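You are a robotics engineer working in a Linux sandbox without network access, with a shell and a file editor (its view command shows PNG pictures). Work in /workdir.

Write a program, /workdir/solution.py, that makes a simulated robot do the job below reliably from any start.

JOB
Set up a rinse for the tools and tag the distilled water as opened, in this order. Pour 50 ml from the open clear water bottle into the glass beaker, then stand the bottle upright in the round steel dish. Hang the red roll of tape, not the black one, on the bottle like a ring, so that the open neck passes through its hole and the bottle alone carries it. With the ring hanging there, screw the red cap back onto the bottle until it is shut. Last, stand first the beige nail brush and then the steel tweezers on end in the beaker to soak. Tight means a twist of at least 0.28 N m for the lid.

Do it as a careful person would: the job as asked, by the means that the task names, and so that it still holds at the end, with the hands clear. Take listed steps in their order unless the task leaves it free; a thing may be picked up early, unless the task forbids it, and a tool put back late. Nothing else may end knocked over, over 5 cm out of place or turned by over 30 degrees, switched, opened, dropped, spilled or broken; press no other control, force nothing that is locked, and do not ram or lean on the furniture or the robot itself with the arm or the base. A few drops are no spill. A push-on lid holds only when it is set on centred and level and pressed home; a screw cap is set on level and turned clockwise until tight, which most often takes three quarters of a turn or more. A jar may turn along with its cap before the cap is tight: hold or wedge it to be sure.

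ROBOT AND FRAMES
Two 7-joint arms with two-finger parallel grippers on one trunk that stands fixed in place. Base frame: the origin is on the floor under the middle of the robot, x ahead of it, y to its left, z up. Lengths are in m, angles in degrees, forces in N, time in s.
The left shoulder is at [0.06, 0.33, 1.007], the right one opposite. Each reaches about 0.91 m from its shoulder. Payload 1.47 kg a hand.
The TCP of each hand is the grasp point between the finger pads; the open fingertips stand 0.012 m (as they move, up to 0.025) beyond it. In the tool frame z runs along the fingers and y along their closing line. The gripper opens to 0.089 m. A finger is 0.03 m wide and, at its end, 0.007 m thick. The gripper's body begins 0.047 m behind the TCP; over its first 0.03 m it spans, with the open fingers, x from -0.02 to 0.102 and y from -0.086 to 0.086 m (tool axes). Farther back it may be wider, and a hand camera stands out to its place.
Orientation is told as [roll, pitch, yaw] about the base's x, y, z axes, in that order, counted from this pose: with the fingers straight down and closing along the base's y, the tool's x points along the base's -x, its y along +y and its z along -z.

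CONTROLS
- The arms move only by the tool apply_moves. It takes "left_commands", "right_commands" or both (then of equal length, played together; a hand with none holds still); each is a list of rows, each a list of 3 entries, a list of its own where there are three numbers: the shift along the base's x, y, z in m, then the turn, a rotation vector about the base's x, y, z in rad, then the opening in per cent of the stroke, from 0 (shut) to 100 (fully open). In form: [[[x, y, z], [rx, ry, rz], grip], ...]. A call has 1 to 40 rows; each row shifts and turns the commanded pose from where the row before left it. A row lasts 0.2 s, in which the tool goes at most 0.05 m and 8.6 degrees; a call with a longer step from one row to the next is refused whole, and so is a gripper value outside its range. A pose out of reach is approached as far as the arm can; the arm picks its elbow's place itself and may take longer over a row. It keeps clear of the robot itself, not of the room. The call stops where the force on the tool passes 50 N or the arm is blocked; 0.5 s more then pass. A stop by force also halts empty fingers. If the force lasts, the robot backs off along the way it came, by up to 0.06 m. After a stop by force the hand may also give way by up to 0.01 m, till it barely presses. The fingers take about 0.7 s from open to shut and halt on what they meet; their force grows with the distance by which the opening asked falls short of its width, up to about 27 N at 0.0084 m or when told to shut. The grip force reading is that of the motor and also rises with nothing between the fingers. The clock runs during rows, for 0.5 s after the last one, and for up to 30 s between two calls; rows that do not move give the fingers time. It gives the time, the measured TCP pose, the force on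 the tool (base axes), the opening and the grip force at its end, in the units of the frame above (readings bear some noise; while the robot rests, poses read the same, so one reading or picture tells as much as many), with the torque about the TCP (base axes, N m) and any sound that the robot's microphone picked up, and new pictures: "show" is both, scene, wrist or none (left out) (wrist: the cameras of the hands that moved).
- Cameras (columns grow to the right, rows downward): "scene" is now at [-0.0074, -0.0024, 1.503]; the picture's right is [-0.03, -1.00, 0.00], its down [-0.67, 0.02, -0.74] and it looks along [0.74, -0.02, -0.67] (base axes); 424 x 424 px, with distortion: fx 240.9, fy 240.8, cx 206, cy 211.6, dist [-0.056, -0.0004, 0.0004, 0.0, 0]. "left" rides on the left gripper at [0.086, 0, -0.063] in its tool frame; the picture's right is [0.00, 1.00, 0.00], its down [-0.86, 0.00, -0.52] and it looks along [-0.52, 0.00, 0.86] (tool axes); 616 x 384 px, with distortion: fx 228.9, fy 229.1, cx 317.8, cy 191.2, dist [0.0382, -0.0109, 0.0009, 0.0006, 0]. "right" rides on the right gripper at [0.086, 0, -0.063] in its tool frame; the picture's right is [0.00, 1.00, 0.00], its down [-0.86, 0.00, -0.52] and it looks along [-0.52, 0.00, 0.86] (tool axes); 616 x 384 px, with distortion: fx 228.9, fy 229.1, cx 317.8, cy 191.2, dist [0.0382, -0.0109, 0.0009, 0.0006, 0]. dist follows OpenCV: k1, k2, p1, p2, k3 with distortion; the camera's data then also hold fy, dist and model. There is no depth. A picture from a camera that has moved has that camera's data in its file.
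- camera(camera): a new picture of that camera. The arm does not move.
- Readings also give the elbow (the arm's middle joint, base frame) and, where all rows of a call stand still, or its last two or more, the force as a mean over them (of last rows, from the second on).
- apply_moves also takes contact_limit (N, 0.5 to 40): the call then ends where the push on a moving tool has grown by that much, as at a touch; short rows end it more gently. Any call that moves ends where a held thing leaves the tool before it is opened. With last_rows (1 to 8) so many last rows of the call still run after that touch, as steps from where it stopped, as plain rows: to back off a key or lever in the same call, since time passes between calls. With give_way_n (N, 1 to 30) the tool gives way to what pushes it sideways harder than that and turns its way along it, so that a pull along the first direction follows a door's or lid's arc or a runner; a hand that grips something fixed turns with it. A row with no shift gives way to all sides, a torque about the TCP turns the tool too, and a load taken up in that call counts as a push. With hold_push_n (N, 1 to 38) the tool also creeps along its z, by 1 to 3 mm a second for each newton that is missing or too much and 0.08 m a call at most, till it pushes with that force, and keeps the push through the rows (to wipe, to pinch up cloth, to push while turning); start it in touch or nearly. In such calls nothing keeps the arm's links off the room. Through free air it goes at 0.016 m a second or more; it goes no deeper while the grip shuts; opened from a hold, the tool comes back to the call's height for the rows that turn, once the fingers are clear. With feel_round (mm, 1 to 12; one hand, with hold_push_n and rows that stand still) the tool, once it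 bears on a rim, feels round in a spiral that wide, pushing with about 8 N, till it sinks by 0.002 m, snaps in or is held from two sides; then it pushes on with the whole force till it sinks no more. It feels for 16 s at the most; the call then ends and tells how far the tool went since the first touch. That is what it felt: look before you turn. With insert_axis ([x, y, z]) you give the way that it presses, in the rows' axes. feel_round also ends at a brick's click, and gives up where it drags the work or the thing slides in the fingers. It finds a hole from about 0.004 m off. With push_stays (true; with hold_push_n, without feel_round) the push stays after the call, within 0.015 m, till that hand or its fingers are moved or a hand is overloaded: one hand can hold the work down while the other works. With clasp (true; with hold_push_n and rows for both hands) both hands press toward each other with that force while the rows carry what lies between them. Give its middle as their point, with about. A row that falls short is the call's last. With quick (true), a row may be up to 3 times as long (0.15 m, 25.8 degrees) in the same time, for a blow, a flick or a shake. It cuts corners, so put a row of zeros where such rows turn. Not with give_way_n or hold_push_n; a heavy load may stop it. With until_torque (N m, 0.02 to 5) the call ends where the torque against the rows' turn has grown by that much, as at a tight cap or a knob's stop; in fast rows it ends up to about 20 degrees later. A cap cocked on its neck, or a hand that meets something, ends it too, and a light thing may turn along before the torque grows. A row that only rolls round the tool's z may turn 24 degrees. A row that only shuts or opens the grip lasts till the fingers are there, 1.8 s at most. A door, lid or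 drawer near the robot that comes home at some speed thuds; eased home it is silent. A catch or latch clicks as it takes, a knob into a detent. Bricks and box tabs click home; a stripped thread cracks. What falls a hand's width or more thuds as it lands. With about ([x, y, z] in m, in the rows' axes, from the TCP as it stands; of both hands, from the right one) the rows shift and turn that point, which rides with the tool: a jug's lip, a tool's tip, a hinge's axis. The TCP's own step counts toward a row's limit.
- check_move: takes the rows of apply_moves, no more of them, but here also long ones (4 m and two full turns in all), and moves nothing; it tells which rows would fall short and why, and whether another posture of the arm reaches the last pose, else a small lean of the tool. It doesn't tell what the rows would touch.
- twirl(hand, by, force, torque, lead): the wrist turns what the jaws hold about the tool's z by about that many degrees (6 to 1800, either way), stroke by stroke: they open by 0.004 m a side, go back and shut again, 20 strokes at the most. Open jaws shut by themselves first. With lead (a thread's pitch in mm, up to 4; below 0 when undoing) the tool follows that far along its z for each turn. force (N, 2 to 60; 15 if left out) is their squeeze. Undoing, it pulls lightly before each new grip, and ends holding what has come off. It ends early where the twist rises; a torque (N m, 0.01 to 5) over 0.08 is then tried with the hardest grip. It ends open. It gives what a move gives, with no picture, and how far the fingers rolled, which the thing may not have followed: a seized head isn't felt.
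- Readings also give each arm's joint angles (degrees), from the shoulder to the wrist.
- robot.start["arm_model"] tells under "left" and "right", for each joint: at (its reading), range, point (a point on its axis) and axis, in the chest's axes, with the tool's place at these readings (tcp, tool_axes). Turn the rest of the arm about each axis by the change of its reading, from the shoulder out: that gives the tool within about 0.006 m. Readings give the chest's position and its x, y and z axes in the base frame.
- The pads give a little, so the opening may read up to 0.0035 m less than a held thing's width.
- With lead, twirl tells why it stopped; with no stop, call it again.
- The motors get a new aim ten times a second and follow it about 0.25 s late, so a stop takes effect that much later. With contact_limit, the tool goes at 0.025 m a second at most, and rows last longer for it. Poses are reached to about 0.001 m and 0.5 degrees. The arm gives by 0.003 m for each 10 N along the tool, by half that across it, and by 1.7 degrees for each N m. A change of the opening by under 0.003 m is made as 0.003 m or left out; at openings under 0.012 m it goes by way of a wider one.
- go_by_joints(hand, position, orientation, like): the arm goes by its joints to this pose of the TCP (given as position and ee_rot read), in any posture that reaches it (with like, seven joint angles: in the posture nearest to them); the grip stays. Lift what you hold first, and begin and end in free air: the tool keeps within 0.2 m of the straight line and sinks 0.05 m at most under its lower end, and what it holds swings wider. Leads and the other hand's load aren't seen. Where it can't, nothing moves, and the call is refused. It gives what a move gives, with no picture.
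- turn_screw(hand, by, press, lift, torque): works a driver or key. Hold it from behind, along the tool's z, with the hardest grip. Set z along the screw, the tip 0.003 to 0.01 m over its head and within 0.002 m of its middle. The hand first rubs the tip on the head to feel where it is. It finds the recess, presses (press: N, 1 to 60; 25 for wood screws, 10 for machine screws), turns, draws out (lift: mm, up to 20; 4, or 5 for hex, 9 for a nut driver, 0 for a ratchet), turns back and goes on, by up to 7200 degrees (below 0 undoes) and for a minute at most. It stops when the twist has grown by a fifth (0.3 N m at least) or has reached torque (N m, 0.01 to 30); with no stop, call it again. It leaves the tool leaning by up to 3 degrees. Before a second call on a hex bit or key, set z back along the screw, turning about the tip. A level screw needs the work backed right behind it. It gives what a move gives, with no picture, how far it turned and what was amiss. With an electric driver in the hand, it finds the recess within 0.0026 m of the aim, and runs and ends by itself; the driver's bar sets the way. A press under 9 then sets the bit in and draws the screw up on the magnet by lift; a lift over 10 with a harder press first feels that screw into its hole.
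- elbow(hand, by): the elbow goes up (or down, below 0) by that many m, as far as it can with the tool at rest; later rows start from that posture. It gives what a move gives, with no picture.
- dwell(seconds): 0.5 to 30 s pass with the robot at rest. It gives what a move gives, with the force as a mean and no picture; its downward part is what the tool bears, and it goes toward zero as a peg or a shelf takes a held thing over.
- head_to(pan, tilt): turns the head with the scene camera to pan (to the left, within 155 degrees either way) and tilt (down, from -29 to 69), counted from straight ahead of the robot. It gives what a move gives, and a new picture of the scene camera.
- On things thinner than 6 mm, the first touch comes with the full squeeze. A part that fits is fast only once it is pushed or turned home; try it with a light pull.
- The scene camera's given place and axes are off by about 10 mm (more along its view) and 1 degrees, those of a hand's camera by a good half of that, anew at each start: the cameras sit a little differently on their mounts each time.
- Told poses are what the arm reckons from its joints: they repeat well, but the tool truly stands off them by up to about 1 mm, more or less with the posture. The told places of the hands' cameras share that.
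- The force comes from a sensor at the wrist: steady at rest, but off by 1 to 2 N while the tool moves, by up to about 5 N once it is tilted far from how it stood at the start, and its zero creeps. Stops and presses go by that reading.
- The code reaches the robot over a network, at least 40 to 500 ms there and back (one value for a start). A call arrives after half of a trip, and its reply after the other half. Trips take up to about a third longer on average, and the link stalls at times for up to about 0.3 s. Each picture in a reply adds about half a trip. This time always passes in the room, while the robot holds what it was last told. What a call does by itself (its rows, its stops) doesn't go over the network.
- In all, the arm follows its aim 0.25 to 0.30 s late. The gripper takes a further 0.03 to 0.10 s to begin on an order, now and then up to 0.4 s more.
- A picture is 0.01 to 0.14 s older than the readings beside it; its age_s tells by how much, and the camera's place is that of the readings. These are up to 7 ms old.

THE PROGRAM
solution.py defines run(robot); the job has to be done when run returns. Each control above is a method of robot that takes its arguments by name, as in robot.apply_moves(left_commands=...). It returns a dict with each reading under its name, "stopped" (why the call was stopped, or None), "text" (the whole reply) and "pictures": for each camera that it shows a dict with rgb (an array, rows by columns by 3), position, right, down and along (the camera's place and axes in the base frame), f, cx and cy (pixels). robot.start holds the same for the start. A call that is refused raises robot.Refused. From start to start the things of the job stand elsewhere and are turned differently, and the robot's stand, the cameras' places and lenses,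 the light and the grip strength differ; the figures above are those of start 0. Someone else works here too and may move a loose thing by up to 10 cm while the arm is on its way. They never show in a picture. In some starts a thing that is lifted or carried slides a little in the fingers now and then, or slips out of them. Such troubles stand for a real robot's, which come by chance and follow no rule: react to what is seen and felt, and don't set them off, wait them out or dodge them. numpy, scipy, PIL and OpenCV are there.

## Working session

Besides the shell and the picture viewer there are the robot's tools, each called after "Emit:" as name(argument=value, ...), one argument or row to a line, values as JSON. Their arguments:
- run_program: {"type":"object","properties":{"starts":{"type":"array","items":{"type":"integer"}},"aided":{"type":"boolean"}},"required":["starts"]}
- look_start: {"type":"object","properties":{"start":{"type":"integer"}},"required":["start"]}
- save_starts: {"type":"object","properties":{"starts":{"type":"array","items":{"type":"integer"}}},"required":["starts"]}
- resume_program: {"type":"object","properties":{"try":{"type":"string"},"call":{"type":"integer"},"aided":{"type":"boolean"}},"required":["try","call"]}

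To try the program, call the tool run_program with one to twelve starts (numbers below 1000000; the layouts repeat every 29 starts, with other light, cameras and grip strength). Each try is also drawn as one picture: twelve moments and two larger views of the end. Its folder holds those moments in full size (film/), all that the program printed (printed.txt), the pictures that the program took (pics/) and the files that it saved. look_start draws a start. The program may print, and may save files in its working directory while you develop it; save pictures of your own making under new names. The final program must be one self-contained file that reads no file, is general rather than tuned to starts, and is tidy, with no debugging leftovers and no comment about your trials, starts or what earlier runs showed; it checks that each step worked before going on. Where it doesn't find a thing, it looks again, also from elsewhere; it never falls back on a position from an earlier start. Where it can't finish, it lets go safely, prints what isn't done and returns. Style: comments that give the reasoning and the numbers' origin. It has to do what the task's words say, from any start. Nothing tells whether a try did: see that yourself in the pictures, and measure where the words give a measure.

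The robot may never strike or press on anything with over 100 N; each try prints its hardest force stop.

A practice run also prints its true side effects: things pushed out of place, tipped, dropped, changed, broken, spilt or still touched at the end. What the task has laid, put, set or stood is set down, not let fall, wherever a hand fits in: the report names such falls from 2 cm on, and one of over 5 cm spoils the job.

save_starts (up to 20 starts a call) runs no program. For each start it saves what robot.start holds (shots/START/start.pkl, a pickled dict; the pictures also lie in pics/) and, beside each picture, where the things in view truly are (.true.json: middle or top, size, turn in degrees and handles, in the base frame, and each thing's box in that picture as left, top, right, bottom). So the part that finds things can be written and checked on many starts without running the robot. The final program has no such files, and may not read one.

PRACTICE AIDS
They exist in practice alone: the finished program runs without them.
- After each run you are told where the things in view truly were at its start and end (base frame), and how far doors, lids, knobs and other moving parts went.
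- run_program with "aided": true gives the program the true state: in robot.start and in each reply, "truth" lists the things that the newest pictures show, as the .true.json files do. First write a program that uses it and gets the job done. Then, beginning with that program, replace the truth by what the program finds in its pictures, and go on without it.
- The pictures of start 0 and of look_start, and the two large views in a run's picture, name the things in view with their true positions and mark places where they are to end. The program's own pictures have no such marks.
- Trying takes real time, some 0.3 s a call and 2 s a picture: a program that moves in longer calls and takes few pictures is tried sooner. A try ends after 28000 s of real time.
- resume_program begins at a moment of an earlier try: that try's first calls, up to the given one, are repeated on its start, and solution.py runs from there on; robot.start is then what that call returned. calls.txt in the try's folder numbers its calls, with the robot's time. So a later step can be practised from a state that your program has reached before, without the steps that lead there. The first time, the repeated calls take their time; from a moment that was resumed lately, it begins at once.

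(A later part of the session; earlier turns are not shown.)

```bash
cd /workdir; sed -n '1,330p' src/e_hand.py
```

```text
# ----------------------------------------------------------------------------------- the hands

LEVER = 0.155                # from the wrist's sensor to the TCP


def rows_through(poses, opening, step=0.04, degrees=7.5):
    """Rows for straight moves through the poses. Each move begins and ends at half speed."""
    rows = []
    for a, b in zip(poses, poses[1:]):
        shift, spin = difference(a, b)
        count = int(np.ceil(max(np.linalg.norm(shift) / step,
                                np.degrees(np.linalg.norm(spin)) / degrees, 1e-6)))
        shares = np.r_[0.5, np.ones(count - 1), 0.5] / count if count > 1 else [1.0]
        rows += [[(share * shift).tolist(), (share * spin).tolist(), opening / STROKE * 100]
                 for share in shares]
    return rows


class Hand:
    """One arm with its gripper and its camera, and what it holds."""

    def __init__(self, cell, name):
        self.cell, self.name = cell, name
        self.arm, self.eye = Arm(cell.readings, name), Eye()
        self.opening = STROKE    # as last asked for
        self.holds = None        # the kind of thing that it carries
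        self.grasp = None        # that thing's pose in tool axes
        self.way_out = []        # the poses that lead back from close work into free air

    def read(self, key):
        return np.array(self.cell.readings[f'{self.name}_{key}'])

    @property
    def tool(self):
        return pose(self.read('position'), from_angles(self.read('ee_rot')))

    @property
    def width(self):
        return float(self.read('gripper_width'))

    @property
    def posture(self):
        return np.radians(self.read('joint angles'))

    @property
    def thing(self):
        return self.tool @ self.grasp

    @property
    def load(self):
        return placed(self.grasp, np.array(self.holds.spheres)) if self.holds else NO_SPHERES

    @property
    def spheres(self):
        """All of the arm, without its load."""
        return np.vstack([placed(self.tool, np.vstack([PALM, finger_spheres(self.width)])),
                          self.arm.links(self.posture)])

    def carrying(self, place):
        """The tool's pose that puts the held thing in this place."""
        return place @ inverse(self.grasp)

    def leg(self, tool, near=()):
        return Leg(tool, self.width if self.holds else self.opening, self.load, near)

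    def upright(self, axis, azimuth):
        """Axes for the held thing: upright, and turned to give a tool axis this bearing."""
        return turn(UP, azimuth - bearing(inverse(self.grasp)[:3, axis]))

    def command(self, control, **arguments):
        """Call a control that moves the arm, and see that the load is still there afterwards."""
        reply = self.cell.call(control, **arguments)
        grip = GRIPS.get(self.holds)
        if grip and self.width < max(grip.width - 2 * grip.tolerance, 0.001):
            self.cell.slipped(self)
        return reply

    def play(self, rows, **options):
        """Play rows, 40 to a call. Returns why they were stopped, or None."""
        for first in range(0, len(rows), 40):
            reply = self.command('apply_moves', **{f'{self.name}_commands': rows[first:first + 40]},
                                 **options)
            if reply['stopped']:
                return reply['stopped']
        return None

    def move(self, *poses, opening=None, **pace):
        """Move in straight lines through free air."""
        if opening is not None:
            self.opening = opening
        poses = poses or [self.tool]
        stopped = self.play(rows_through([self.tool, *poses], self.opening, **pace))
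        shift, spin = difference(self.tool, poses[-1])
        if stopped or np.linalg.norm(shift) > 0.008 or np.linalg.norm(spin) > 0.06:
            raise Trouble(f'the {self.name} hand did not get there: {stopped or "out of reach"}')

    def touch(self, target, force=2, step=0.002):
        """Move toward a pose until something pushes back. Returns how far short that was."""
        way = unit(difference(self.tool, target)[0])
        self.play(rows_through([self.tool, target], self.opening, step), contact_limit=force)
        return difference(self.tool, target)[0] @ way

    def can_reach(self, poses):
        rows = rows_through([self.tool, *poses], self.opening, step=9, degrees=360)
        try:
            reply = self.cell.call('check_move', **{f'{self.name}_commands': rows})
        except Refusal:
            return False
        return f'{self.name} hand would fall short' not in reply

    def seize(self, kind):
        """Shut the fingers, and make sure by their width that they have the thing."""
        self.move(opening=0)
        if abs(self.width - GRIPS[kind].width) > GRIPS[kind].tolerance:
            found = self.width
            self.move(opening=GRIPS[kind].opening)
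            raise Trouble(f'the fingers shut to {found * 1000:.0f} mm, not on the {kind.name}')

    def release(self, opening):
        self.holds = None
        self.move(opening=opening)

    def back_out(self):
        poses, self.way_out = self.way_out, []
        if poses:
            self.move(*poses, step=0.025, degrees=5)

    def view(self, reply):
        return View(reply['pictures'][self.name], self.eye, self.tool, self.width)

    def look(self):
        """Take a picture, and see in it how the load now lies in the fingers."""
        view = self.view(self.cell.call('camera', camera=self.name))
        if self.holds is BOTTLE:
            self.follow_bottle(view)
        elif self.holds and self.holds.outlines:
            self.follow_outline(view)
        return view

    def follow_outline(self, view):
        """Between two flat pads a thing can only slide, and turn about their closing line.

        A turn can look much like a slide, so the slide wins unless the turn fits clearly better.
        """
        guise, before, pads = self.cell.guise(self.holds), self.thing, self.tool @ pose(0.012 * UP)
        tries = [(before, 0, 0, 0), (before, 0.005, 0, 0.2), (before, 0.005, 0.1, 0)]
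        tries += [(shifted(pads, -drop * UP) @ pose(axes=turn(Y, swing)) @ inverse(pads) @ before,
                   0.005, 0.1, -abs(swing) / 200) for drop in (0.004, 0.012) for swing in range(-24, 25, 8)]
        fits = [(fit(looks, [view], guess, np.array([slide, slide / 5, slide, 0, pitch, 0]), pads, 0.008),
                 bonus) for looks in (BRUSH_ON_SIDE if guise in BRUSH_ON_SIDE else [guise])
                for guess, slide, pitch, bonus in tries]
        (place, support), _ = max(fits, key=lambda f: f[0][1] + f[1])
        if support > 0.4:
            self.grasp = inverse(self.tool) @ place
            if lean(inverse(before) @ place) > 12:
                raise Loose(f'the {self.holds.name} has swung round in the fingers')

    def follow_bottle(self, view):
        """It can slide far without any change of width, until it swivels by its shoulder."""
        place = follow_collar(view, self.thing)
        if lean(place) < 20:                      # when it is tilted, the water hides the label's edge
            place = follow_label(view, place)
        axis, foot = (inverse(self.tool) @ place)[:3, 2:].T * [1, 0, 1]  # the pads keep it in their plane
        self.grasp = pose(foot, axes_from(axis, UP))
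        if inverse(self.grasp)[2, 3] > SHOULDER_H - 0.005:
            raise Loose('the bottle has slid down in the fingers')

    def weight(self):
        """The load of a level tool in N, good to some 0.05 N.

        It is taken from the torque about the wrist's sensor, as the force's zero jumps three times
        as much whenever the arm moves.
        """
        weights = []
        for _ in range(4):
            self.command('dwell', seconds=0.5)
            along = self.tool[:3, 2]
            torque = self.read('torque') + np.cross(LEVER * along, self.read('ft_force'))
            weights.append(torque @ np.cross(UP, along) / LEVER)
        return np.mean(weights)


@dataclass
class Grip:
    """How a kind of thing is taken."""
    opening: float           # of the fingers on their way to it
    width: float             # what they read once shut on it: its size less the pads' give
    tolerance: float
    stages: tuple            # where the hand stops to look: (back along the tool, up)
    lift: float = 0.055      # enough to clear the clutter


GRIPS = {BOTTLE: Grip(STROKE, 0.0704, 0.005, ((0.11, 0.13), (0.09, 0.04), (0.06, 0)), 0.12),
         TAPE: Grip(STROKE, 0.061, 0.004, ((0.13, 0), (0.035, 0))),
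         CAP: Grip(0.06, 0.0346, 0.003, ((0.13, 0), (0.035, 0))),
         NAIL_BRUSH: Grip(0.06, 0.036, 0.003, ((0.09, 0.06), (0.04, 0.01))),
         STEEL_TWEEZERS: Grip(0.03, 0.006, 0.0045, ((0.07, 0.05), (0.02, 0.01)))}   # on edge or flat
GRASP_H = 0.14               # on the bottle, high enough for the camera to see its collar


def side_grasps(height, best):
    return [(abs(azimuth - best) / 100, pose(height * UP, axes_from(heading(azimuth), UP)))
            for azimuth in range(-30, 91, 10)]


def top_grasps(kind, clearance):
    height = tip_reach(GRIPS[kind].width) + clearance
    return [(0, pose(height * UP, from_angles([0, 0, yaw]))) for yaw in range(0, 360, 15)]


def end_grasp(kind, length, end, tilt, camera, depth, clearance):
    """A grasp on one end of a lying tool, tilted so that the hand stays out of the beaker.

    The fingertips reach `depth` along the tool. With camera = 1 the camera faces its free end.
    """
    inward, (cos, sin, _) = -end * X, heading(tilt)
    axes = axes_from(cos * inward - sin * UP, camera * (sin * inward + cos * UP))
    corners = np.array([[x, 0, tip_reach(GRIPS[kind].width)] for x in (-0.015, 0.015)]) @ axes.T
    return pose((depth - length / 2 - (corners @ inward).max()) * inward
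                + (clearance - corners[:, 2].min()) * UP, axes)


def tipping_grasps(kind, guise):
    """Grasps from which the hand can swing 85 degrees over a round thing, and tip it away from itself.

    Over the bench it can lean by 57 degrees with its camera above it, and by 28 with the camera below.
    The fingertips end 3 mm short of the side that is going to be down.
    """
    reach, _, top = guise.body.max(0)
    return [(0, pose(axes=turn(UP, yaw))
             @ end_grasp(kind, 0, -1, tilt, camera, reach - 0.003, max(top / 2 - 0.02, 0.003)))
            for yaw in range(0, 360, 180 if guise.long else 30) for tilt, camera in ((33, 1), (62, -1))]


def rough_grasps(kind, guise):
    """Grasps from all sides, good enough to carry a thing a short way."""
    if kind is BOTTLE:
        return side_grasps(GRASP_H, 30)
    if kind.long:
        frames = [pose(x * X, turn(X, roll)) for x in (-0.03, 0, 0.025) for roll in (0, -20, 20)]
    else:
        frames = [pose(axes=turn(UP, yaw)) for yaw in range(0, 180, 180 if guise.long else 20)]
    clearances, grasps = (0.001,) if kind is STEEL_TWEEZERS else (0.002, TWEEZERS[2] + 0.004), []
    for frame, tilt, camera, clearance in product(frames, range(50, 131, 20), (1, -1), clearances):
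        tool = frame @ end_grasp(kind, 0, 1, tilt, camera, 0.012, 0)
        tips = placed(tool, finger_spheres(GRIPS[kind].opening))
        rise = max(clearance - 0.002 - (tips[:, 2] - tips[:, 3]).min(), clearance)
        grasps.append((lean(frame) / 20 + abs(tilt - 90) / 100 + 30 * clearance, shifted(tool, rise * UP)))
    return grasps


# ------------------------------------------------------------------- the robot at its workbench

# Four views for each hand (TCP; roll, pitch, yaw). They overlap, and they differ in all three
# angles, which the calibration needs; the fingertips stay 6 cm over the bottle.
SURVEY = {'left': [([0.54, 0.42, 1.07], [0, 0, 50]), ([0.56, 0.34, 1.10], [-18, 25, 30]),
                   ([0.58, 0.20, 1.08], [22, 0, 15]), ([0.52, 0.14, 1.10], [0, 0, 0])],
          'right': [([0.52, -0.08, 1.10], [0, 0, 5]), ([0.58, -0.16, 1.08], [-22, 0, -10]),
                    ([0.55, -0.34, 1.07], [0, 0, -45]), ([0.56, -0.30, 1.10], [18, 25, -25])]}


class Cell:
    """Both hands, and where the things were last seen."""

    def __init__(self, robot):
        self.robot, self.readings = robot, dict(robot.start)
        self.hands = self.left, self.right = [Hand(self, name) for name in HANDS]
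        self.places = {}         # of the things that stand on their own
        self.lost = {}           # where a missing thing was last
        self.guises = {}         # how those look that were found again
        self.delivered = set()   # the things that have been let go of where they belong
        self.blocked = []        # the grasps on whose way the fingers met something
        self.area, self.overview = REACH, []
        self.whim = 0.0          # a random cost of up to this much keeps a new try from repeating the last
        self.chance = np.random.default_rng(0)

    def call(self, control, **arguments):
        try:
            reply = getattr(self.robot, control)(**arguments)
        except self.robot.Refused as refusal:
            raise Refusal(f'{control} was refused: {refusal}') from refusal
        self.readings.update(reply)
        return reply

    def other(self, hand):
        return self.right if hand is self.left else self.left

    def guise(self, kind):
        return self.guises.get(kind, kind)

    def lose(self, kind, place):
        self.places.pop(kind, None)
        self.lost[kind] = place[:3, 3]

    def slipped(self, hand):
        """Note where a hand's load has gone, and end the step."""
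        kind, place, hand.holds = hand.holds, hand.thing, None
        if kind is BOTTLE and lean(place) < 15:
            # It has slid straight down. Fingers that have caught its neck lower it to the bench.
            self.places[kind] = pose([*place[:2, 3], BENCH])
            if hand.width > MOUTH_R:
                hand.touch(at_height(hand.tool, BENCH + SHOULDER_H), step=0.004)
            hand.way_out = [backed(hand.tool, 0.1, 0.03)]
        else:
            self.lose(kind, place)
        raise Slipped(f'the {kind.name} slipped out of the fingers')

    # Moving

    def planner(self, hand):
        columns = {kind: np.array([[*apply(place, x * X)[:2], radius, place[2, 3] + height]
                                   for x, radius, height in kind.columns])
                   for kind, place in self.places.items()}
        other = self.other(hand)
        return Planner(hand.arm, np.vstack([other.spheres, placed(other.tool, other.load)]),
                       columns, self.area[0], NO_SPHERES if hand.holds is BOTTLE else hand.load)

    def go(self, hand, options, purpose):
        """Move to the first pose of the best option that can be carried through; return it."""
        hand.back_out()
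        planner = self.planner(hand)
        rated = planner.shortlist([replace(option, cost=option.cost + self.chance.uniform(0, self.whim))
                                   for option in options])
        for swings in range(1 if hand.holds is BOTTLE else 5):
            ways = sorted(planner.by_rows(hand.tool, hand.posture, rated), key=lambda way: way.cost)
            way = next((way for way in ways[:12]
                        if hand.can_reach(way.via + [leg.tool for leg in way.option.legs])), None)
            # An open bottle is never swung, and nothing else is while the rows do well enough.
            if hand.holds is not BOTTLE and (not way or way.cost > rated[0][0] + 1.3 + 2 * swings):
```

```bash
cd /workdir; sed -n '330,660p' src/e_hand.py; sed -n '300,314p' src/f_job.py; cat dev/t158.py
```

```text
            if hand.holds is not BOTTLE and (not way or way.cost > rated[0][0] + 1.3 + 2 * swings):
                better = sorted((other for other in planner.by_joints(hand.tool, hand.posture, rated)
                                 if not way or other.cost < way.cost), key=lambda way: way.cost)
                if any(self.swing(hand, planner, other.posture) for other in better[:12]):
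                    continue
            if way:
                entry, pace = way.option.legs[0], dict(step=0.03, degrees=6) if hand.holds else {}
                hand.move(*way.via, entry.tool, opening=0 if hand.holds else entry.width, **pace)
                return way.option
        raise NoWay(f'the {hand.name} hand has no free way {purpose}')

    def swing(self, hand, planner, posture):
        """Change the arm's posture, up in free air. Returns whether there was a route to try."""
        leg = hand.leg(planner.gate(hand.tool))
        poses, gap = planner.path(hand.tool, [leg])
        (cost,), (start,) = planner.follow([poses], hand.posture[None], planner.link_gap(hand.posture))
        rises = np.isfinite(cost + tightness(gap, planner.hand_gap(poses[:1], leg)[0]))
        route = planner.joint_route(start if rises else hand.posture, posture, leg)
        if route is None:
            return False
        if rises and len(poses) > 2:
            hand.move(leg.tool)
        for q in route:
            tool = hand.arm.forward(q[None])[0][0]
            try:
                reply = hand.command('go_by_joints', hand=hand.name, position=tool[:3, 3].tolist(),
                                     orientation=to_angles(tool[:3, :3]).tolist(),
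                                     like=np.degrees(q).tolist())
            except Refusal:
                break
            if reply['stopped']:
                raise Trouble(f'the {hand.name} arm was stopped: {reply["stopped"]}')
        return True

    def park(self, hand):
        """Take a hand up and out to its own side, where it is in nobody's way."""
        side = 1 if hand is self.left else -1
        if hand.tool[1, 3] * side > 0.4 and hand.tool[2, 3] > 1.05 and not hand.way_out:
            return
        options = [Option([hand.leg(pose([x, side * y, z], axes))])
                   for x, y, z in ((0.46, 0.48, 1.12), (0.56, 0.44, 1.1))
                   for axes in [turn(UP, side * a) @ hand.tool[:3, :3] for a in (-30, 0, 30, 60)]
                   + [from_angles([0, 0, side * a]) for a in (0, 50) if hand.holds is not BOTTLE]]
        self.go(hand, options, 'to its side')

    # Seeing

    def survey(self):
        """Look the bench over, calibrate the cameras on it, and find what can be found."""
        views = [hand.view(self.readings) for hand in self.hands]
        for stop in range(4):
            rows = [rows_through([hand.tool, pose(position, from_angles(angles))], STROKE)
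                    for hand in self.hands for position, angles in [SURVEY[hand.name][stop]]]
            length = max(map(len, rows)) + 2                   # two still rows, for sharp pictures
            left, right = (r + [[[0, 0, 0], [0, 0, 0], 100]] * (length - len(r)) for r in rows)
            reply = self.call('apply_moves', left_commands=left, right_commands=right, show='wrist')
            views += [hand.view(reply) for hand in self.hands]
        if calibrate(views) < 200:
            raise Trouble('the pictures share too few points to calibrate the cameras')
        learn_wood(views)
        self.overview = views[2:]
        self.area = bench_area(self.overview)
        for kind in KINDS:
            place = find(kind, [self.clear_view(view, kind) for view in self.overview], self.area)
            if place is not None:
                self.places[kind] = place

    def clear_view(self, view, kind=None):
        """The view without the loads, the other arm and, if another kind is sought, the bottle.

        Its red collar could pass for the cap, and its water's edge for the beaker's rim.
        """
        bodies = [placed(hand.tool, hand.load) for hand in self.hands if hand.holds]
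        if view not in self.overview:
            bodies += [sphere[None] for hand in self.hands if hand.eye is not view.eye
                       for sphere in hand.spheres]
        if kind not in (None, BOTTLE) and BOTTLE in self.places:
            ends = np.array([[0, 0, 0.04, BOTTLE_R], [0, 0, 0.215, 0.036]])
            bodies.append(placed(self.places[BOTTLE], ends))
        return view.without(bodies)

    def watch(self, hand, point, distances=(0.28, 0.36, 0.45, 0.55), steep=1.0):
        """Bring a hand's camera to face a point, and look. `steep` favours views from above."""
        planner, options = self.planner(hand), []
        for yaw, pitch, distance in product(range(0, 360, 30), (-14, 5, 25), distances):
            axes = from_angles([0, pitch, yaw])          # the camera then looks 45 to 84 degrees down
            along = axes @ [-0.52, 0, 0.86]
            eye = point - distance * along
            options.append(Option([Leg(pose(eye - axes @ CAMERA_AT, axes), STROKE)],
                                  4 * distance + steep * (1 + along[2]) + planner.blindness(eye, point)))
        self.go(hand, options, 'to look')
        return hand.look()

    def where(self, kind):
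        """A thing's place. If it is not known, look for it from one place after another."""
        if kind in self.places:
            return self.places[kind]
        (front, right), (_, left) = self.area
        spots = [np.array([front + 0.15, y, BENCH]) for y in np.linspace(right + 0.12, left - 0.12, 6)]
        if kind in self.lost:
            last = np.r_[self.lost[kind][:2], BENCH]
            spots = [last] + sorted(spots, key=lambda spot: np.linalg.norm(spot - last))
        views, found = [], []
        floor = BENCH + DISH_FLOOR * (kind is BOTTLE and kind in self.delivered)
        while spots and not any(clearness > 1.7 for clearness, _, _ in found):
            spot, free = spots.pop(0), [hand for hand in self.hands if not hand.holds]
            hand = min(free, key=lambda hand: np.linalg.norm(hand.arm.points[0] - spot))
            try:
                self.park(self.other(hand))
                # Until the bottle is found, the hand has to stay above wherever it may be.
                high = BOTTLE not in self.places and self.right.holds is not BOTTLE
                view = self.watch(hand, spot, (0.5, 0.6) if high else (0.34, 0.42, 0.5, 0.6),
                                  4 * kind.steep)
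            except Trouble:
                continue
            views.append(self.clear_view(view, kind))
            # Only from above is it plain which way up a thing lies.
            new = [(merit / np.prod(guise.least) * (steepness ** 4 if kind in GUISES else 1), place, guise)
                   for guise in GUISES.get(kind, [kind])
                   for merit, place in finds(guise, views[-2:], self.area, floor)
                   for steepness in [unit(view.camera[:3, 3] - place[:3, 3])[2]]]
            if new and not found:                 # if that was doubtful, the next look goes straight at it
                spots.insert(0, max(new, key=lambda f: f[0])[1][:3, 3])
            found += new
        if not found:
            raise Trouble(f'found no {kind.name} anywhere')
        _, self.places[kind], self.guises[kind] = max(found, key=lambda f: f[0])
        return self.places[kind]

    def confirm(self, kind, view, trust=1.0):
        """Bring a thing's place up to date; if it is far off, the plan that led here is void.

        `trust` is the view's share in the new place, as a slanting view may be 5 mm off.
        """
        before, guise = self.places[kind], self.guise(kind)
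        place = track(guise, [self.clear_view(view, kind)], before)
        if place is None:
            self.lose(kind, before)
            raise Trouble(f'lost sight of the {kind.name}')
        if guise.long and guise.outlines and not guise.lopsided and place[:3, 0] @ before[:3, 0] < 0:
            place = place @ pose(axes=turn(UP, 180))                       # its ends look alike
        if apart(place, before) > MOVED or (guise.long and place[:3, 0] @ before[:3, 0] < 0.98):
            self.places[kind] = place
            raise Trouble(f'the {kind.name} had been moved')
        self.places[kind] = shifted(place, (1 - trust) * difference(place, before)[0])
        return self.places[kind]

    def glimpse(self, kind, view):
        """A piece of a thing's outline tells only that it is still there, and a very short one nothing."""
        seen = sight(self.clear_view(view, kind), kind.outlines[0], self.places[kind], 0)
        if seen and seen[-1][1] >= seen[-1][2]:
            self.confirm(kind, view, trust=0)

    def glance(self, view):
        """Notice if an obstacle near the hand has been moved, before the hand can hit it.

        The view was not chosen to show it, so only a clear sighting counts.
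        """
        for kind in (BOTTLE, BEAKER, DISH, BLACK_TAPE):
            if kind in self.places and apart(self.places[kind], view.tool) < 0.35:
                before = self.places[kind]
                place = track(kind, [self.clear_view(view, kind)], before, doubt=2)
                if place is not None and apart(place, before) > MOVED:
                    self.places[kind] = place
                    raise Trouble(f'the {kind.name} had been moved')

    def verify(self, kind, hand, place, seen, failure, from_here=True):
        """Look at a thing that has been let go of: from where the hand is, then from above."""
        if from_here and seen(hand.look()):
            return
        for distances in ((0.2, 0.26), (0.32, 0.4)):
            if seen(self.watch(hand, place[:3, 3], distances, 10 * kind.steep)):
                return
        self.delivered.discard(kind)
        self.lose(kind, place)
        raise Trouble(failure)

    # Taking things

    def reach_for(self, hand, kind, *how):
        """Close in on a thing. If it is hemmed in, first set it down somewhere with more room."""
        try:
            self.close_in(hand, kind, *how)
        except NoWay:
            self.close_in(hand, kind, rough_grasps(kind, self.guise(kind)))
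            self.lift(hand, kind)
            self.put_down(hand)
            self.close_in(hand, kind, *how)

    def close_in(self, hand, kind, grasps, then=lambda tool: []):
        """Put the open fingers round a thing, looking on the way.

        `grasps` are (cost, the tool's pose in the thing's axes); `then` gives legs that have to be
        possible afterwards.
        """
        place, grip = self.where(kind), GRIPS[kind]
        self.park(self.other(hand))
        corner = place[:2, 3] - 0.1
        wood = bench_map(self.overview, bare, BENCH, np.array([corner, corner + 0.2]))[0]
        options = []
        for cost, grasp in grasps:
            tool = place @ grasp
            tips = placed(tool, finger_spheres(grip.opening))
            tips = tips[(tips[:, 2] < BENCH + CLUTTER) & (tips[:, 0] > self.area[0, 0] + 0.005)]
            if len(tips):                         # the fingertips should come down on bare wood
                cost += 1 - sample(wood, (tips[:, :2] - corner) / CELL).mean()
            cost += 1.5 * sum(apart(tool, other) < 0.015 and abs(tool[:3, 1] @ other[:3, 1]) > 0.85
                              for other in self.blocked)
            legs = [Leg(backed(tool, *stage), grip.opening, near=(kind,))
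                    for stage in (*grip.stages, (0, 0))]
            legs[0].near = ()
            options.append(Option(legs + then(tool), cost, grasp))
        grasp = self.go(hand, options, f'to the {kind.name}').note
        hand.way_out = [hand.tool]
        for stage in (*grip.stages[1:], None):
            view = hand.look()
            tool = self.confirm(kind, view) @ grasp
            self.glance(view)
            if stage:
                hand.move(backed(tool, *stage), step=0.03)
        if hand.touch(tool, force=4, step=0.005) > 0.004:
            self.blocked.append(tool)
            raise Trouble(f'the fingers met something on their way to the {kind.name}')

    def lift(self, hand, kind):
        """Take the thing that lies between the fingers, and raise it."""
        try:
            hand.seize(kind)
        except Trouble:
            if kind in GUISES:                    # it may lie otherwise than it seemed to
                self.lose(kind, self.places[kind])
            raise
        place = self.places.pop(kind)
        hand.holds, hand.grasp = kind, inverse(hand.tool) @ place
        hand.way_out = [shifted(hand.tool, GRIPS[kind].lift * UP)]
        hand.back_out()
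        try:
            hand.look()
        except Loose:
            if kind is BOTTLE:                    # it must not be carried any farther
                self.lower(hand, hand.carrying(place), place[2, 3])
            raise

    def take(self, hand, kind, grasps):
        if hand.holds is not kind:
            self.reach_for(hand, kind, grasps)
            self.lift(hand, kind)

    def set_upright(self, hand, kind):
        """A round thing that has toppled is tipped over until it stands.

        On its side the cap does not show which end is which. If it comes to lie on its head, two
        more turns the same way set it up.
        """
        onward = np.zeros(3)
        for _ in range(5):
            if hand.holds is not kind:
                self.where(kind)
            if self.guise(kind) is kind:
                return
            onward = self.tip(hand, kind, onward * self.guise(kind).long)
        raise Trouble(f'the {kind.name} could not be set upright')

    def tip(self, hand, kind, onward):
        """Set a thing down again on its next side, not tipping it against `onward`. Returns which way."""
        guise = self.guise(kind)
        if hand.holds is not kind:
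            self.take(hand, kind, [(cost, grasp) for cost, grasp in tipping_grasps(kind, guise)
                                   if (self.places[kind] @ grasp)[:3, 2] @ onward >= 0])
        tipped = turn(unit(np.cross(UP, inverse(hand.grasp)[:3, 2])), 85)      # gravity does the rest
        body = guise.body @ tipped.T
        self.put_down(hand, pose([*-body[:, :2].mean(0), -body[:, 2].min()], tipped))
        if kind in self.places:
            self.lose(kind, self.places[kind])
        return -hand.tool[:3, 2] * [1, 1, 0]

    def free_spots(self, hand):
        """The best places for a hand's load: bare wood, away from the other things, and near."""
        wood = cv2.blur(bench_map(self.overview, bare, BENCH, self.area)[0], (5, 5)) > 0.5
        room = cv2.distanceTransform(np.pad(wood, 1).astype(np.uint8), cv2.DIST_L2, 5) * CELL
        spots = []
        for row, column in 15 * np.argwhere(room[::15, ::15] > 0.6 * hand.holds.radius):
            spot = pose([*(self.area[0] + CELL * np.array([column, row])), BENCH])
            # The hand that takes it up again needs room too; it comes from a little to the right.
            wrist = shifted(spot, -0.15 * heading(bearing(spot[:3, 3] - hand.arm.points[0]) + 25))
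            gap = min((apart(point, place) - kind.radius for kind, place in self.places.items()
                       for point in ([spot, wrist] if kind in (BOTTLE, BEAKER) else [spot])), default=1)
            cramped = max(hand.holds.radius + 0.02 - room[row, column], 0)
            far = max(apart(spot, pose(hand.arm.points[0])) - 0.55, 0)
            cost = 50 * cramped + 10 * (max(0.2 - gap, 0) + far) + 2 * apart(spot, hand.tool)
            spots.append((cost, spot))
        return sorted(spots, key=lambda spot: spot[0])[:12]

    def put_down(self, hand, lying=np.eye(4)):
        """Set the load down on the bench, turned by `lying`; the tweezers with their tips away."""
        kind, grip, options = hand.holds, GRIPS[hand.holds], []
        with suppress(NoWay):
            self.park(self.other(hand))
        for cost, spot in self.free_spots(hand):
            outward = bearing(spot[:3, 3] - hand.arm.points[0])
            for yaw in ((-25, 0, 25, 180) if kind.long else range(0, 360, 30)):
                tool, again = (hand.carrying(spot @ pose(axes=turn(UP, outward + yaw)) @ how)
                               for how in (lying, np.eye(4)))
                legs = [hand.leg(shifted(tool, grip.lift * UP)), hand.leg(tool, (kind,))]
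                legs += [Leg(backed(p, *grip.stages[0]), grip.opening, near=(kind,))
                         for p in (tool, again)]
                options.append(Option(legs, cost + 2 * (kind is STEEL_TWEEZERS and yaw == 180), tool))
        self.lower(hand, self.go(hand, options, f'to put the {kind.name} down').note)

    def lower(self, hand, tool, floor=BENCH):
        """Let the load down until it rests, which it should with the tool in this pose; let go of it."""
        kind, grip = hand.holds, GRIPS[hand.holds]
        hand.way_out = [hand.tool]
        hand.move(shifted(tool, 0.055 * UP), step=0.025)
        early = hand.touch(shifted(tool, -0.008 * UP), step=0.004) > 0.022
        if early and kind is BOTTLE:
            raise Trouble('the bottle met something on its way down')
        self.places[kind] = at_height(hand.thing, floor)
        if early:                                 # it hangs lower than it seemed to, and may topple
            self.lose(kind, self.places[kind])
        hand.way_out = [backed(hand.tool, *grip.stages[0])]
        hand.release(grip.opening)
        hand.back_out()
        hand.move(shifted(down, (DISH_H - DISH_FLOOR + 0.012) * UP), step=0.025)
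        self.confirm(DISH, self.left.look())
        hand.look()
        short = hand.touch(shifted(self.dish_poses(azimuth)[1], -0.012 * UP), step=0.004)
        if not 0.002 < short < 0.022:
            raise Trouble('the bottle did not meet the floor of the dish')
        self.places[BOTTLE] = pose([*hand.thing[:2, 3], BENCH + DISH_FLOOR])
        self.deliver(hand, BOTTLE, STROKE, backed(hand.tool, 0.13))

    def deliver(self, hand, kind, opening, *way_out):
        self.delivered.add(kind)
        hand.way_out = list(way_out)
        hand.release(opening)
        hand.back_out()

from core import *
import re
for d in sorted(glob.glob('/workdir/runs/0[23]*')):
    n=int(d.split('/')[-1][:3])
    if n<20 or not os.path.exists(d+'/log.txt'): continue
    L=[l for l in open(d+'/log.txt') if l[:1].isdigit() and 'soak_brush/soak/' in l and ' r (' in l]
    I=[i for i,l in enumerate(L) if l.split()[2].endswith('soak/touch')]
    if not I: continue
    i=I[-1]; f=lambda l:(float(re.search(r'\(.*?,.*?,(.*?)\)',l)[1]),float(re.search(r' w([\d.]+)',l)[1]),float(re.search(r'F\[.*?,.*?,(.*?)\]',l)[1]))
    a=f(L[i-1]); S=[f(l) for l in L[i:]]
    print(d[-12:],re.search(r'x\^[\d.]+',L[i])[0],f'h={S[0][0]-a[0]+110:.1f} F0={a[2]}',' '.join(f'[{s[0]-S[0][0]:+.0f} w{s[1]} {s[2]-a[2]:+.1f}]' for s in S))
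```

```bash
cd /workdir/dev; export OMP_NUM_THREADS=1 OPENBLAS_NUM_THREADS=1; python3 t158.py | cut -c1-200
```

```text
020_start248 x^140.2 h=11.3 F0=0.2 [+0 w36.0 +1.1] [+4 w36.0 +0.1] [+4 w40.9 +0.6] [+4 w40.9 +0.6] [+103 w40.9 +0.0]
020_start249 x^140.2 h=11.5 F0=-2.7 [+0 w36.0 +1.5] [+4 w36.0 +0.6] [+4 w41.2 +1.2] [+4 w41.2 +1.1] [+103 w41.2 +0.9]
020_start250 x^2.0 h=12.9 F0=-0.1 [+0 w36.0 +1.1] [+0 w36.0 -0.1] [+1 w41.6 +0.5] [+1 w41.6 +0.6] [+59 w41.6 +0.5]
020_start251 x^150.2 h=8.8 F0=1.0 [+0 w36.0 +0.5] [+5 w36.0 -0.5] [+5 w41.1 +0.0] [+5 w41.1 +0.1] [+95 w41.1 +0.4]
020_start252 x^132.0 h=11.3 F0=-0.2 [+0 w36.1 +0.7] [+4 w36.1 -0.2] [+4 w41.2 +0.4] [+4 w41.2 +0.4] [+109 w41.2 +0.0]
020_start253 x^139.8 h=10.0 F0=-1.0 [+0 w35.9 +0.9] [+4 w35.9 -0.1] [+4 w41.3 +0.3] [+4 w41.3 +0.3] [+103 w41.3 +0.4]
020_start254 x^17.5 h=11.7 F0=0.6 [+0 w35.7 +0.9] [+4 w35.7 +0.2] [+4 w40.7 +0.7] [+4 w40.7 +0.7] [+83 w40.7 +0.6]
020_start257 x^7.9 h=17.3 F0=-0.7 [+0 w35.7 +0.7] [+2 w35.7 +0.0] [+3 w41.5 +0.4] [+3 w41.5 +0.5] [+71 w41.5 +0.8]
021_start258 x^2.0 h=16.5 F0=-1.1 [+0 w35.7 +1.3] [+2 w35.7 +0.3] [+2 w41.7 +0.6] [+2 w41.7 +0.6] [+60 w41.7 +0.7]
021_start259 x^140.0 h=11.1 F0=-1.1 [+0 w35.9 +1.3] [+5 w35.9 +0.2] [+4 w41.1 +0.5] [+4 w41.1 +0.7] [+103 w41.1 +0.3]
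021_start260 x^149.8 h=12.3 F0=-0.7 [+0 w36.0 +1.3] [+4 w36.0 +0.2] [+4 w41.2 +0.4] [+4 w41.2 +0.4] [+94 w41.2 +0.7]
021_start261 x^140.2 h=10.5 F0=-0.7 [+0 w36.4 -0.4] [+4 w36.4 -1.6] [+5 w38.0 -1.6] [+5 w36.4 +0.3] [+13 w36.4 -0.1] [+13 w42.0 +0.3] [+13 w42.0 +0.4] [+112 w42.0 +0.4]
025_start301 x^140.1 h=9.5 F0=-1.0 [+0 w36.1 +0.5] [+4 w36.1 +0.0] [+4 w41.2 +0.4] [+4 w41.2 +0.6] [+103 w41.2 +0.5]
025_start302 x^140.2 h=13.7 F0=0.1 [+0 w36.0 +1.4] [+4 w36.0 +0.1] [+5 w40.8 +0.4] [+5 w40.8 +0.6] [+104 w40.8 +0.9]
025_start303 x^149.8 h=6.4 F0=-0.2 [+0 w36.0 +1.2] [+5 w36.0 +0.0] [+5 w40.8 +0.4] [+5 w40.8 +0.3] [+96 w40.8 +1.1]
027_start308 x^17.6 h=15.2 F0=0.0 [+0 w35.6 +0.4] [+4 w35.6 -0.2] [+4 w40.7 +0.4] [+4 w40.7 +0.4] [+82 w40.7 +0.2]
027_start309 x^149.5 h=10.9 F0=-0.9 [+0 w35.9 +1.0] [+4 w35.9 +0.3] [+4 w40.8 +0.8] [+4 w40.8 +0.8] [+95 w40.8 +1.1]
027_start310 x^132.1 h=10.7 F0=0.0 [+0 w36.0 +1.2] [+4 w36.0 +0.1] [+4 w41.3 +0.7] [+4 w41.3 +0.6] [+109 w41.3 +0.4]
027_start311 x^17.9 h=16.5 F0=-1.9 [+0 w36.0 +0.6] [+3 w36.0 +0.2] [+4 w41.5 +0.7] [+4 w41.5 +0.7] [+82 w41.5 +0.8]
029_start260 x^140.0 h=7.2 F0=-0.3 [+0 w36.0 +0.0] [+6 w36.0 -0.3] [+6 w41.2 +0.3] [+6 w41.2 +0.2] [+104 w41.2 +0.1]
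029_start323 x^1.8 h=20.7 F0=0.2 [+0 w36.0 +0.6] [+1 w36.0 +0.1] [+2 w41.6 +0.8] [+2 w41.6 +0.7] [+60 w41.6 +0.7]
029_start324 x^2.0 h=19.5 F0=-0.2 [+0 w36.0 +1.2] [+2 w36.0 +0.2] [+2 w40.0 +0.9] [+2 w40.0 +0.8] [+64 w40.4 +0.4]
029_start326 x^139.8 h=12.3 F0=-0.6 [+0 w36.0 +0.9] [+4 w36.0 +0.0] [+4 w41.3 +0.5] [+4 w41.3 +0.5] [+104 w41.3 +0.2]
029_start327 x^140.3 h=10.3 F0=-1.3 [+0 w35.9 +1.4] [+5 w35.9 +0.2] [+4 w41.3 +1.0] [+5 w41.3 +0.8] [+103 w41.3 +0.5]
029_start328 x^140.3 h=10.1 F0=0.2 [+0 w36.0 +0.9] [+4 w36.0 -0.6] [+4 w41.2 +0.0] [+4 w41.2 +0.0] [+103 w41.2 +0.0]
029_start329 x^17.8 h=14.8 F0=0.1 [+0 w36.0 +0.4] [+3 w36.0 -0.3] [+3 w41.5 +0.4] [+3 w41.5 +0.3] [+82 w41.5 +0.7]
029_start330 x^140.3 h=10.3 F0=0.4 [+0 w36.1 +0.9] [+4 w36.1 -0.2] [+4 w40.9 +0.3] [+4 w40.9 +0.2] [+102 w40.9 +0.0]
029_start331 x^140.0 h=9.2 F0=-0.4 [+0 w35.9 +0.9] [+4 w35.9 -0.2] [+4 w41.1 +0.4] [+4 w41.1 +0.4] [+104 w41.1 +0.2]
029_start332 x^150.2 h=9.1 F0=-0.8 [+0 w36.0 +0.4] [+5 w36.0 +0.1] [+5 w41.0 +0.6] [+5 w41.0 +0.7] [+95 w41.0 +0.3]
029_start333 x^139.9 h=8.5 F0=0.2 [+0 w36.0 +0.7] [+4 w36.0 -0.3] [+4 w41.1 +0.3] [+4 w41.1 +0.4] [+103 w41.1 +0.1]
030_start325 x^139.9 h=11.0 F0=-1.6 [+0 w36.0 +0.6] [+4 w36.0 -0.4] [+4 w40.7 +0.2] [+4 w40.7 +0.3] [+104 w41.2 +0.7]
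030_start334 x^140.1 h=11.2 F0=-0.7 [+0 w36.1 +1.3] [+4 w36.1 +0.0] [+4 w41.2 +0.5] [+4 w41.2 +0.6] [+103 w41.2 +0.3]
030_start335 x^140.4 h=10.5 F0=-0.3 [+0 w35.9 +1.0] [+4 w35.9 +0.2] [+4 w41.1 +0.6] [+4 w41.1 +0.6] [+102 w41.1 +1.0]
030_start336 x^139.4 h=10.4 F0=-0.9 [+0 w36.0 +0.9] [+5 w36.0 -0.1] [+5 w41.1 +0.4] [+5 w41.1 +0.2] [+104 w41.1 +0.3]
030_start337 x^18.0 h=15.6 F0=-0.5 [+0 w35.5 +0.7] [+4 w35.5 +0.2] [+4 w41.0 +0.8] [+4 w41.0 +0.8] [+82 w41.0 -0.1]
030_start338 x^149.7 h=10.0 F0=0.7 [+0 w36.4 +1.2] [+4 w36.4 -0.1] [+4 w42.0 +0.0] [+4 w42.0 +0.3] [+95 w42.0 +0.7]
030_start339 x^132.2 h=12.3 F0=-0.2 [+0 w36.0 +1.0] [+4 w36.0 +0.1] [+4 w41.3 +0.9] [+4 w41.3 +0.9] [+108 w41.3 +0.4]
030_start340 x^8.2 h=16.1 F0=0.1 [+0 w35.6 +0.6] [+2 w35.6 +0.1] [+2 w40.4 +0.7] [+2 w40.4 +0.6] [+71 w40.4 +0.6]
030_start341 x^150.1 h=6.4 F0=-0.7 [+0 w36.0 +1.5] [+4 w36.0 +0.2] [+4 w40.9 +0.8] [+4 w40.9 +0.7] [+94 w40.9 +0.7]
030_start342 x^1.9 h=21.3 F0=-0.8 [+0 w35.7 +1.1] [+1 w35.7 +0.1] [+1 w41.6 +0.7] [+1 w41.6 +0.6] [+59 w41.6 +0.7]
030_start343 x^1.5 h=17.5 F0=-1.1 [+0 w35.6 +0.2] [+1 w35.6 -0.1] [+1 w41.8 +0.5] [+1 w41.8 +0.7] [+59 w41.8 +0.3]
030_start344 x^8.1 h=15.8 F0=-1.8 [+0 w35.5 +1.0] [+2 w35.5 +0.2] [+2 w40.5 +0.9] [+2 w40.5 +0.8] [+71 w40.8 +0.6]
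031_start336 x^139.7 h=10.8 F0=-0.9 [+0 w36.0 +0.3] [+4 w36.0 -0.2] [+5 w41.1 +0.1] [+5 w41.1 +0.4] [+103 w41.1 +0.6]
031_start343 x^1.9 h=39.7 F0=-0.5 [+0 w0.0 -0.1]
031_start345 x^1.5 h=17.9 F0=2.4 [+0 w35.5 +0.4] [+3 w35.5 +0.1] [+3 w40.3 +0.8] [+3 w40.3 +0.7] [+61 w40.3 +0.8]
031_start346 x^150.3 h=9.9 F0=-0.5 [+0 w35.9 +1.0] [+4 w35.9 +0.0] [+4 w41.0 +0.5] [+4 w41.0 +0.5] [+94 w41.0 +0.5]
031_start347 x^140.2 h=9.5 F0=0.1 [+0 w35.9 -0.1] [+4 w35.9 -0.2] [+4 w41.3 +0.2] [+4 w41.3 +0.4] [+103 w41.3 +0.5]
031_start348 x^140.2 h=7.8 F0=0.4 [+0 w36.0 +0.0] [+6 w36.0 -0.3] [+6 w41.3 +0.2] [+6 w41.3 +0.2] [+104 w41.3 +0.2]
031_start349 x^150.3 h=7.7 F0=0.3 [+0 w35.9 +0.3] [+5 w35.9 +0.2] [+5 w41.1 +0.8] [+5 w41.1 +0.8] [+95 w41.1 +0.6]
031_start350 x^18.1 h=13.6 F0=-0.8 [+0 w35.9 +0.8] [+4 w35.9 +0.3] [+4 w41.6 +0.9] [+4 w41.6 +1.1] [+82 w41.6 +0.8]
031_start351 x^2.2 h=20.6 F0=0.1 [+0 w35.6 +1.4] [+0 w35.6 +0.1] [+0 w41.6 +0.7] [+0 w41.6 +0.8] [+58 w41.6 +0.6]
031_start352 x^139.8 h=3.1 F0=-0.4 [+0 w34.1 +0.3] [+6 w34.1 -0.4] [+6 w38.4 -0.4] [+6 w38.4 -0.4] [+105 w39.1 +0.2]
031_start353 x^1.8 h=19.8 F0=-0.5 [+0 w36.0 +0.7] [+2 w36.0 +0.1] [+2 w41.8 +1.0] [+2 w41.8 +1.1] [+59 w41.8 +0.4]
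031_start354 x^140.1 h=11.2 F0=-0.5 [+0 w36.1 +0.7] [+4 w36.1 -0.1] [+4 w41.0 +0.3] [+4 w41.0 +0.4] [+103 w41.0 +0.4]
032_start343 x^2.4 h=17.1 F0=-0.7 [+0 w35.6 +1.1] [+1 w35.6 +0.3] [+1 w41.8 +0.7] [+1 w41.8 +0.4] [+58 w41.8 +0.4]
032_start351 x^2.0 h=20.4 F0=0.2 [+0 w35.6 +0.9] [+1 w35.6 +0.4] [+1 w41.6 +0.8] [+1 w41.6 +0.7] [+59 w41.6 +0.5]
032_start352 x^1.8 h=17.7 F0=-0.5 [+0 w35.7 +1.1] [+1 w35.7 -0.5] [+2 w41.5 +0.3] [+2 w41.5 +0.3] [+59 w41.5 +0.3]
032_start355 x^140.3 h=10.0 F0=0.1 [+0 w36.0 +1.1] [+4 w36.0 +0.2] [+4 w41.2 +0.7] [+4 w41.2 +0.7] [+102 w41.2 +0.4]
032_start356 x^140.1 h=5.6 F0=-0.4 [+0 w36.0 +0.4] [+6 w36.0 +0.0] [+6 w41.3 +0.6] [+6 w41.3 +0.8] [+105 w41.3 +0.5]
032_start357 x^139.7 h=9.1 F0=-1.1 [+0 w36.0 +0.9] [+4 w36.0 -0.3] [+4 w41.2 +0.1] [+4 w41.2 +0.2] [+103 w41.2 +0.2]
032_start358 x^17.7 h=14.7 F0=-2.2 [+0 w35.5 +1.1] [+4 w35.5 +0.3] [+4 w41.0 +0.6] [+4 w41.0 +0.7] [+81 w41.0 +0.5]
032_start359 x^139.8 h=10.9 F0=0.1 [+0 w36.0 +0.7] [+4 w36.0 -0.2] [+4 w40.8 +0.4] [+4 w40.8 +0.3] [+104 w40.8 +0.4]
032_start360 x^140.5 h=10.9 F0=1.1 [+0 w36.0 +0.8] [+4 w36.0 +0.0] [+5 w41.2 +0.4] [+4 w41.2 +0.5] [+102 w41.2 +0.4]
032_start361 x^149.7 h=6.5 F0=-0.4 [+0 w36.0 +0.9] [+6 w36.0 +0.1] [+6 w40.9 +0.3] [+6 w40.9 +0.4] [+96 w40.9 +0.4]
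032_start362 x^139.8 h=10.0 F0=-0.2 [+0 w36.0 +1.3] [+4 w36.0 +0.0] [+4 w40.8 +0.6] [+4 w40.8 +0.5] [+103 w41.2 +0.4]
032_start363 x^140.0 h=6.0 F0=-0.8 [+0 w35.9 +0.3] [+4 w35.9 -0.2] [+4 w41.2 +0.4] [+4 w41.2 +0.4] [+102 w40.9 +0.2]
033_start358 x^18.0 h=13.7 F0=-2.3 [+0 w35.9 +0.6] [+4 w35.9 +0.0] [+4 w41.7 +0.9] [+4 w41.7 +0.8] [+82 w41.7 +0.9]
033_start364 x^140.4 h=10.0 F0=-0.9 [+0 w33.9 +0.7] [+4 w33.9 -0.1] [+4 w39.3 +0.5] [+4 w39.3 +0.6] [+103 w38.7 +0.5]
033_start365 x^140.0 h=11.5 F0=-1.2 [+0 w36.0 +1.5] [+4 w36.0 -0.4] [+4 w40.8 +0.2] [+4 w40.8 +0.2] [+103 w41.1 +0.4]
033_start366 x^18.3 h=12.6 F0=-0.9 [+0 w36.1 +0.8] [+4 w36.1 -0.1] [+4 w41.6 +0.5] [+4 w41.6 +0.5] [+84 w41.6 +0.8]
033_start367 x^149.8 h=9.6 F0=-0.1 [+0 w36.0 -0.1] [+5 w36.0 -1.6] [+5 w37.2 -1.5] [+5 w36.0 +0.5] [+13 w36.0 -1.6] [+13 w37.6 -1.6] [+13 w36.0 +0.6] [+21 w36.0 -1.6] [+21 w37.6 -1.4] [+21 w36.0 +0.6]
033_start368 x^132.3 h=11.3 F0=0.0 [+0 w36.1 +0.8] [+5 w36.1 -0.1] [+5 w41.1 +0.6] [+5 w41.1 +0.6] [+109 w41.1 +0.3]
033_start369 x^8.4 h=13.7 F0=-1.5 [+0 w35.5 +1.2] [+2 w35.5 +0.0] [+3 w40.5 +0.5] [+3 w40.5 +0.4] [+71 w40.5 +0.1]
033_start370 x^22.3 h=13.8 F0=-0.7 [+0 w35.6 +1.2] [+4 w35.6 +0.2] [+4 w40.9 +0.8] [+4 w40.9 +0.7] [+87 w40.9 +0.7]
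033_start371 x^1.8 h=19.6 F0=0.2 [+0 w35.6 +0.2] [+1 w35.6 +0.0] [+1 w41.6 +1.6] [+1 w41.6 +1.8] [+60 w41.6 +0.4]
033_start372 x^1.6 h=19.4 F0=-0.5 [+0 w35.5 +1.2] [+1 w35.5 +0.3] [+1 w40.5 +0.9] [+1 w40.5 +0.9] [+59 w40.8 +0.8]
033_start373 x^7.5 h=15.5 F0=-0.9 [+0 w35.5 +1.4] [+2 w35.5 +0.5] [+2 w40.3 +1.1] [+2 w40.3 +1.0] [+70 w40.3 +1.1]
033_start374 x^1.9 h=17.6 F0=-0.4 [+0 w35.7 +0.5] [+2 w35.7 +0.2] [+2 w41.5 +0.9] [+2 w41.5 +1.0] [+59 w41.5 +0.7]
```

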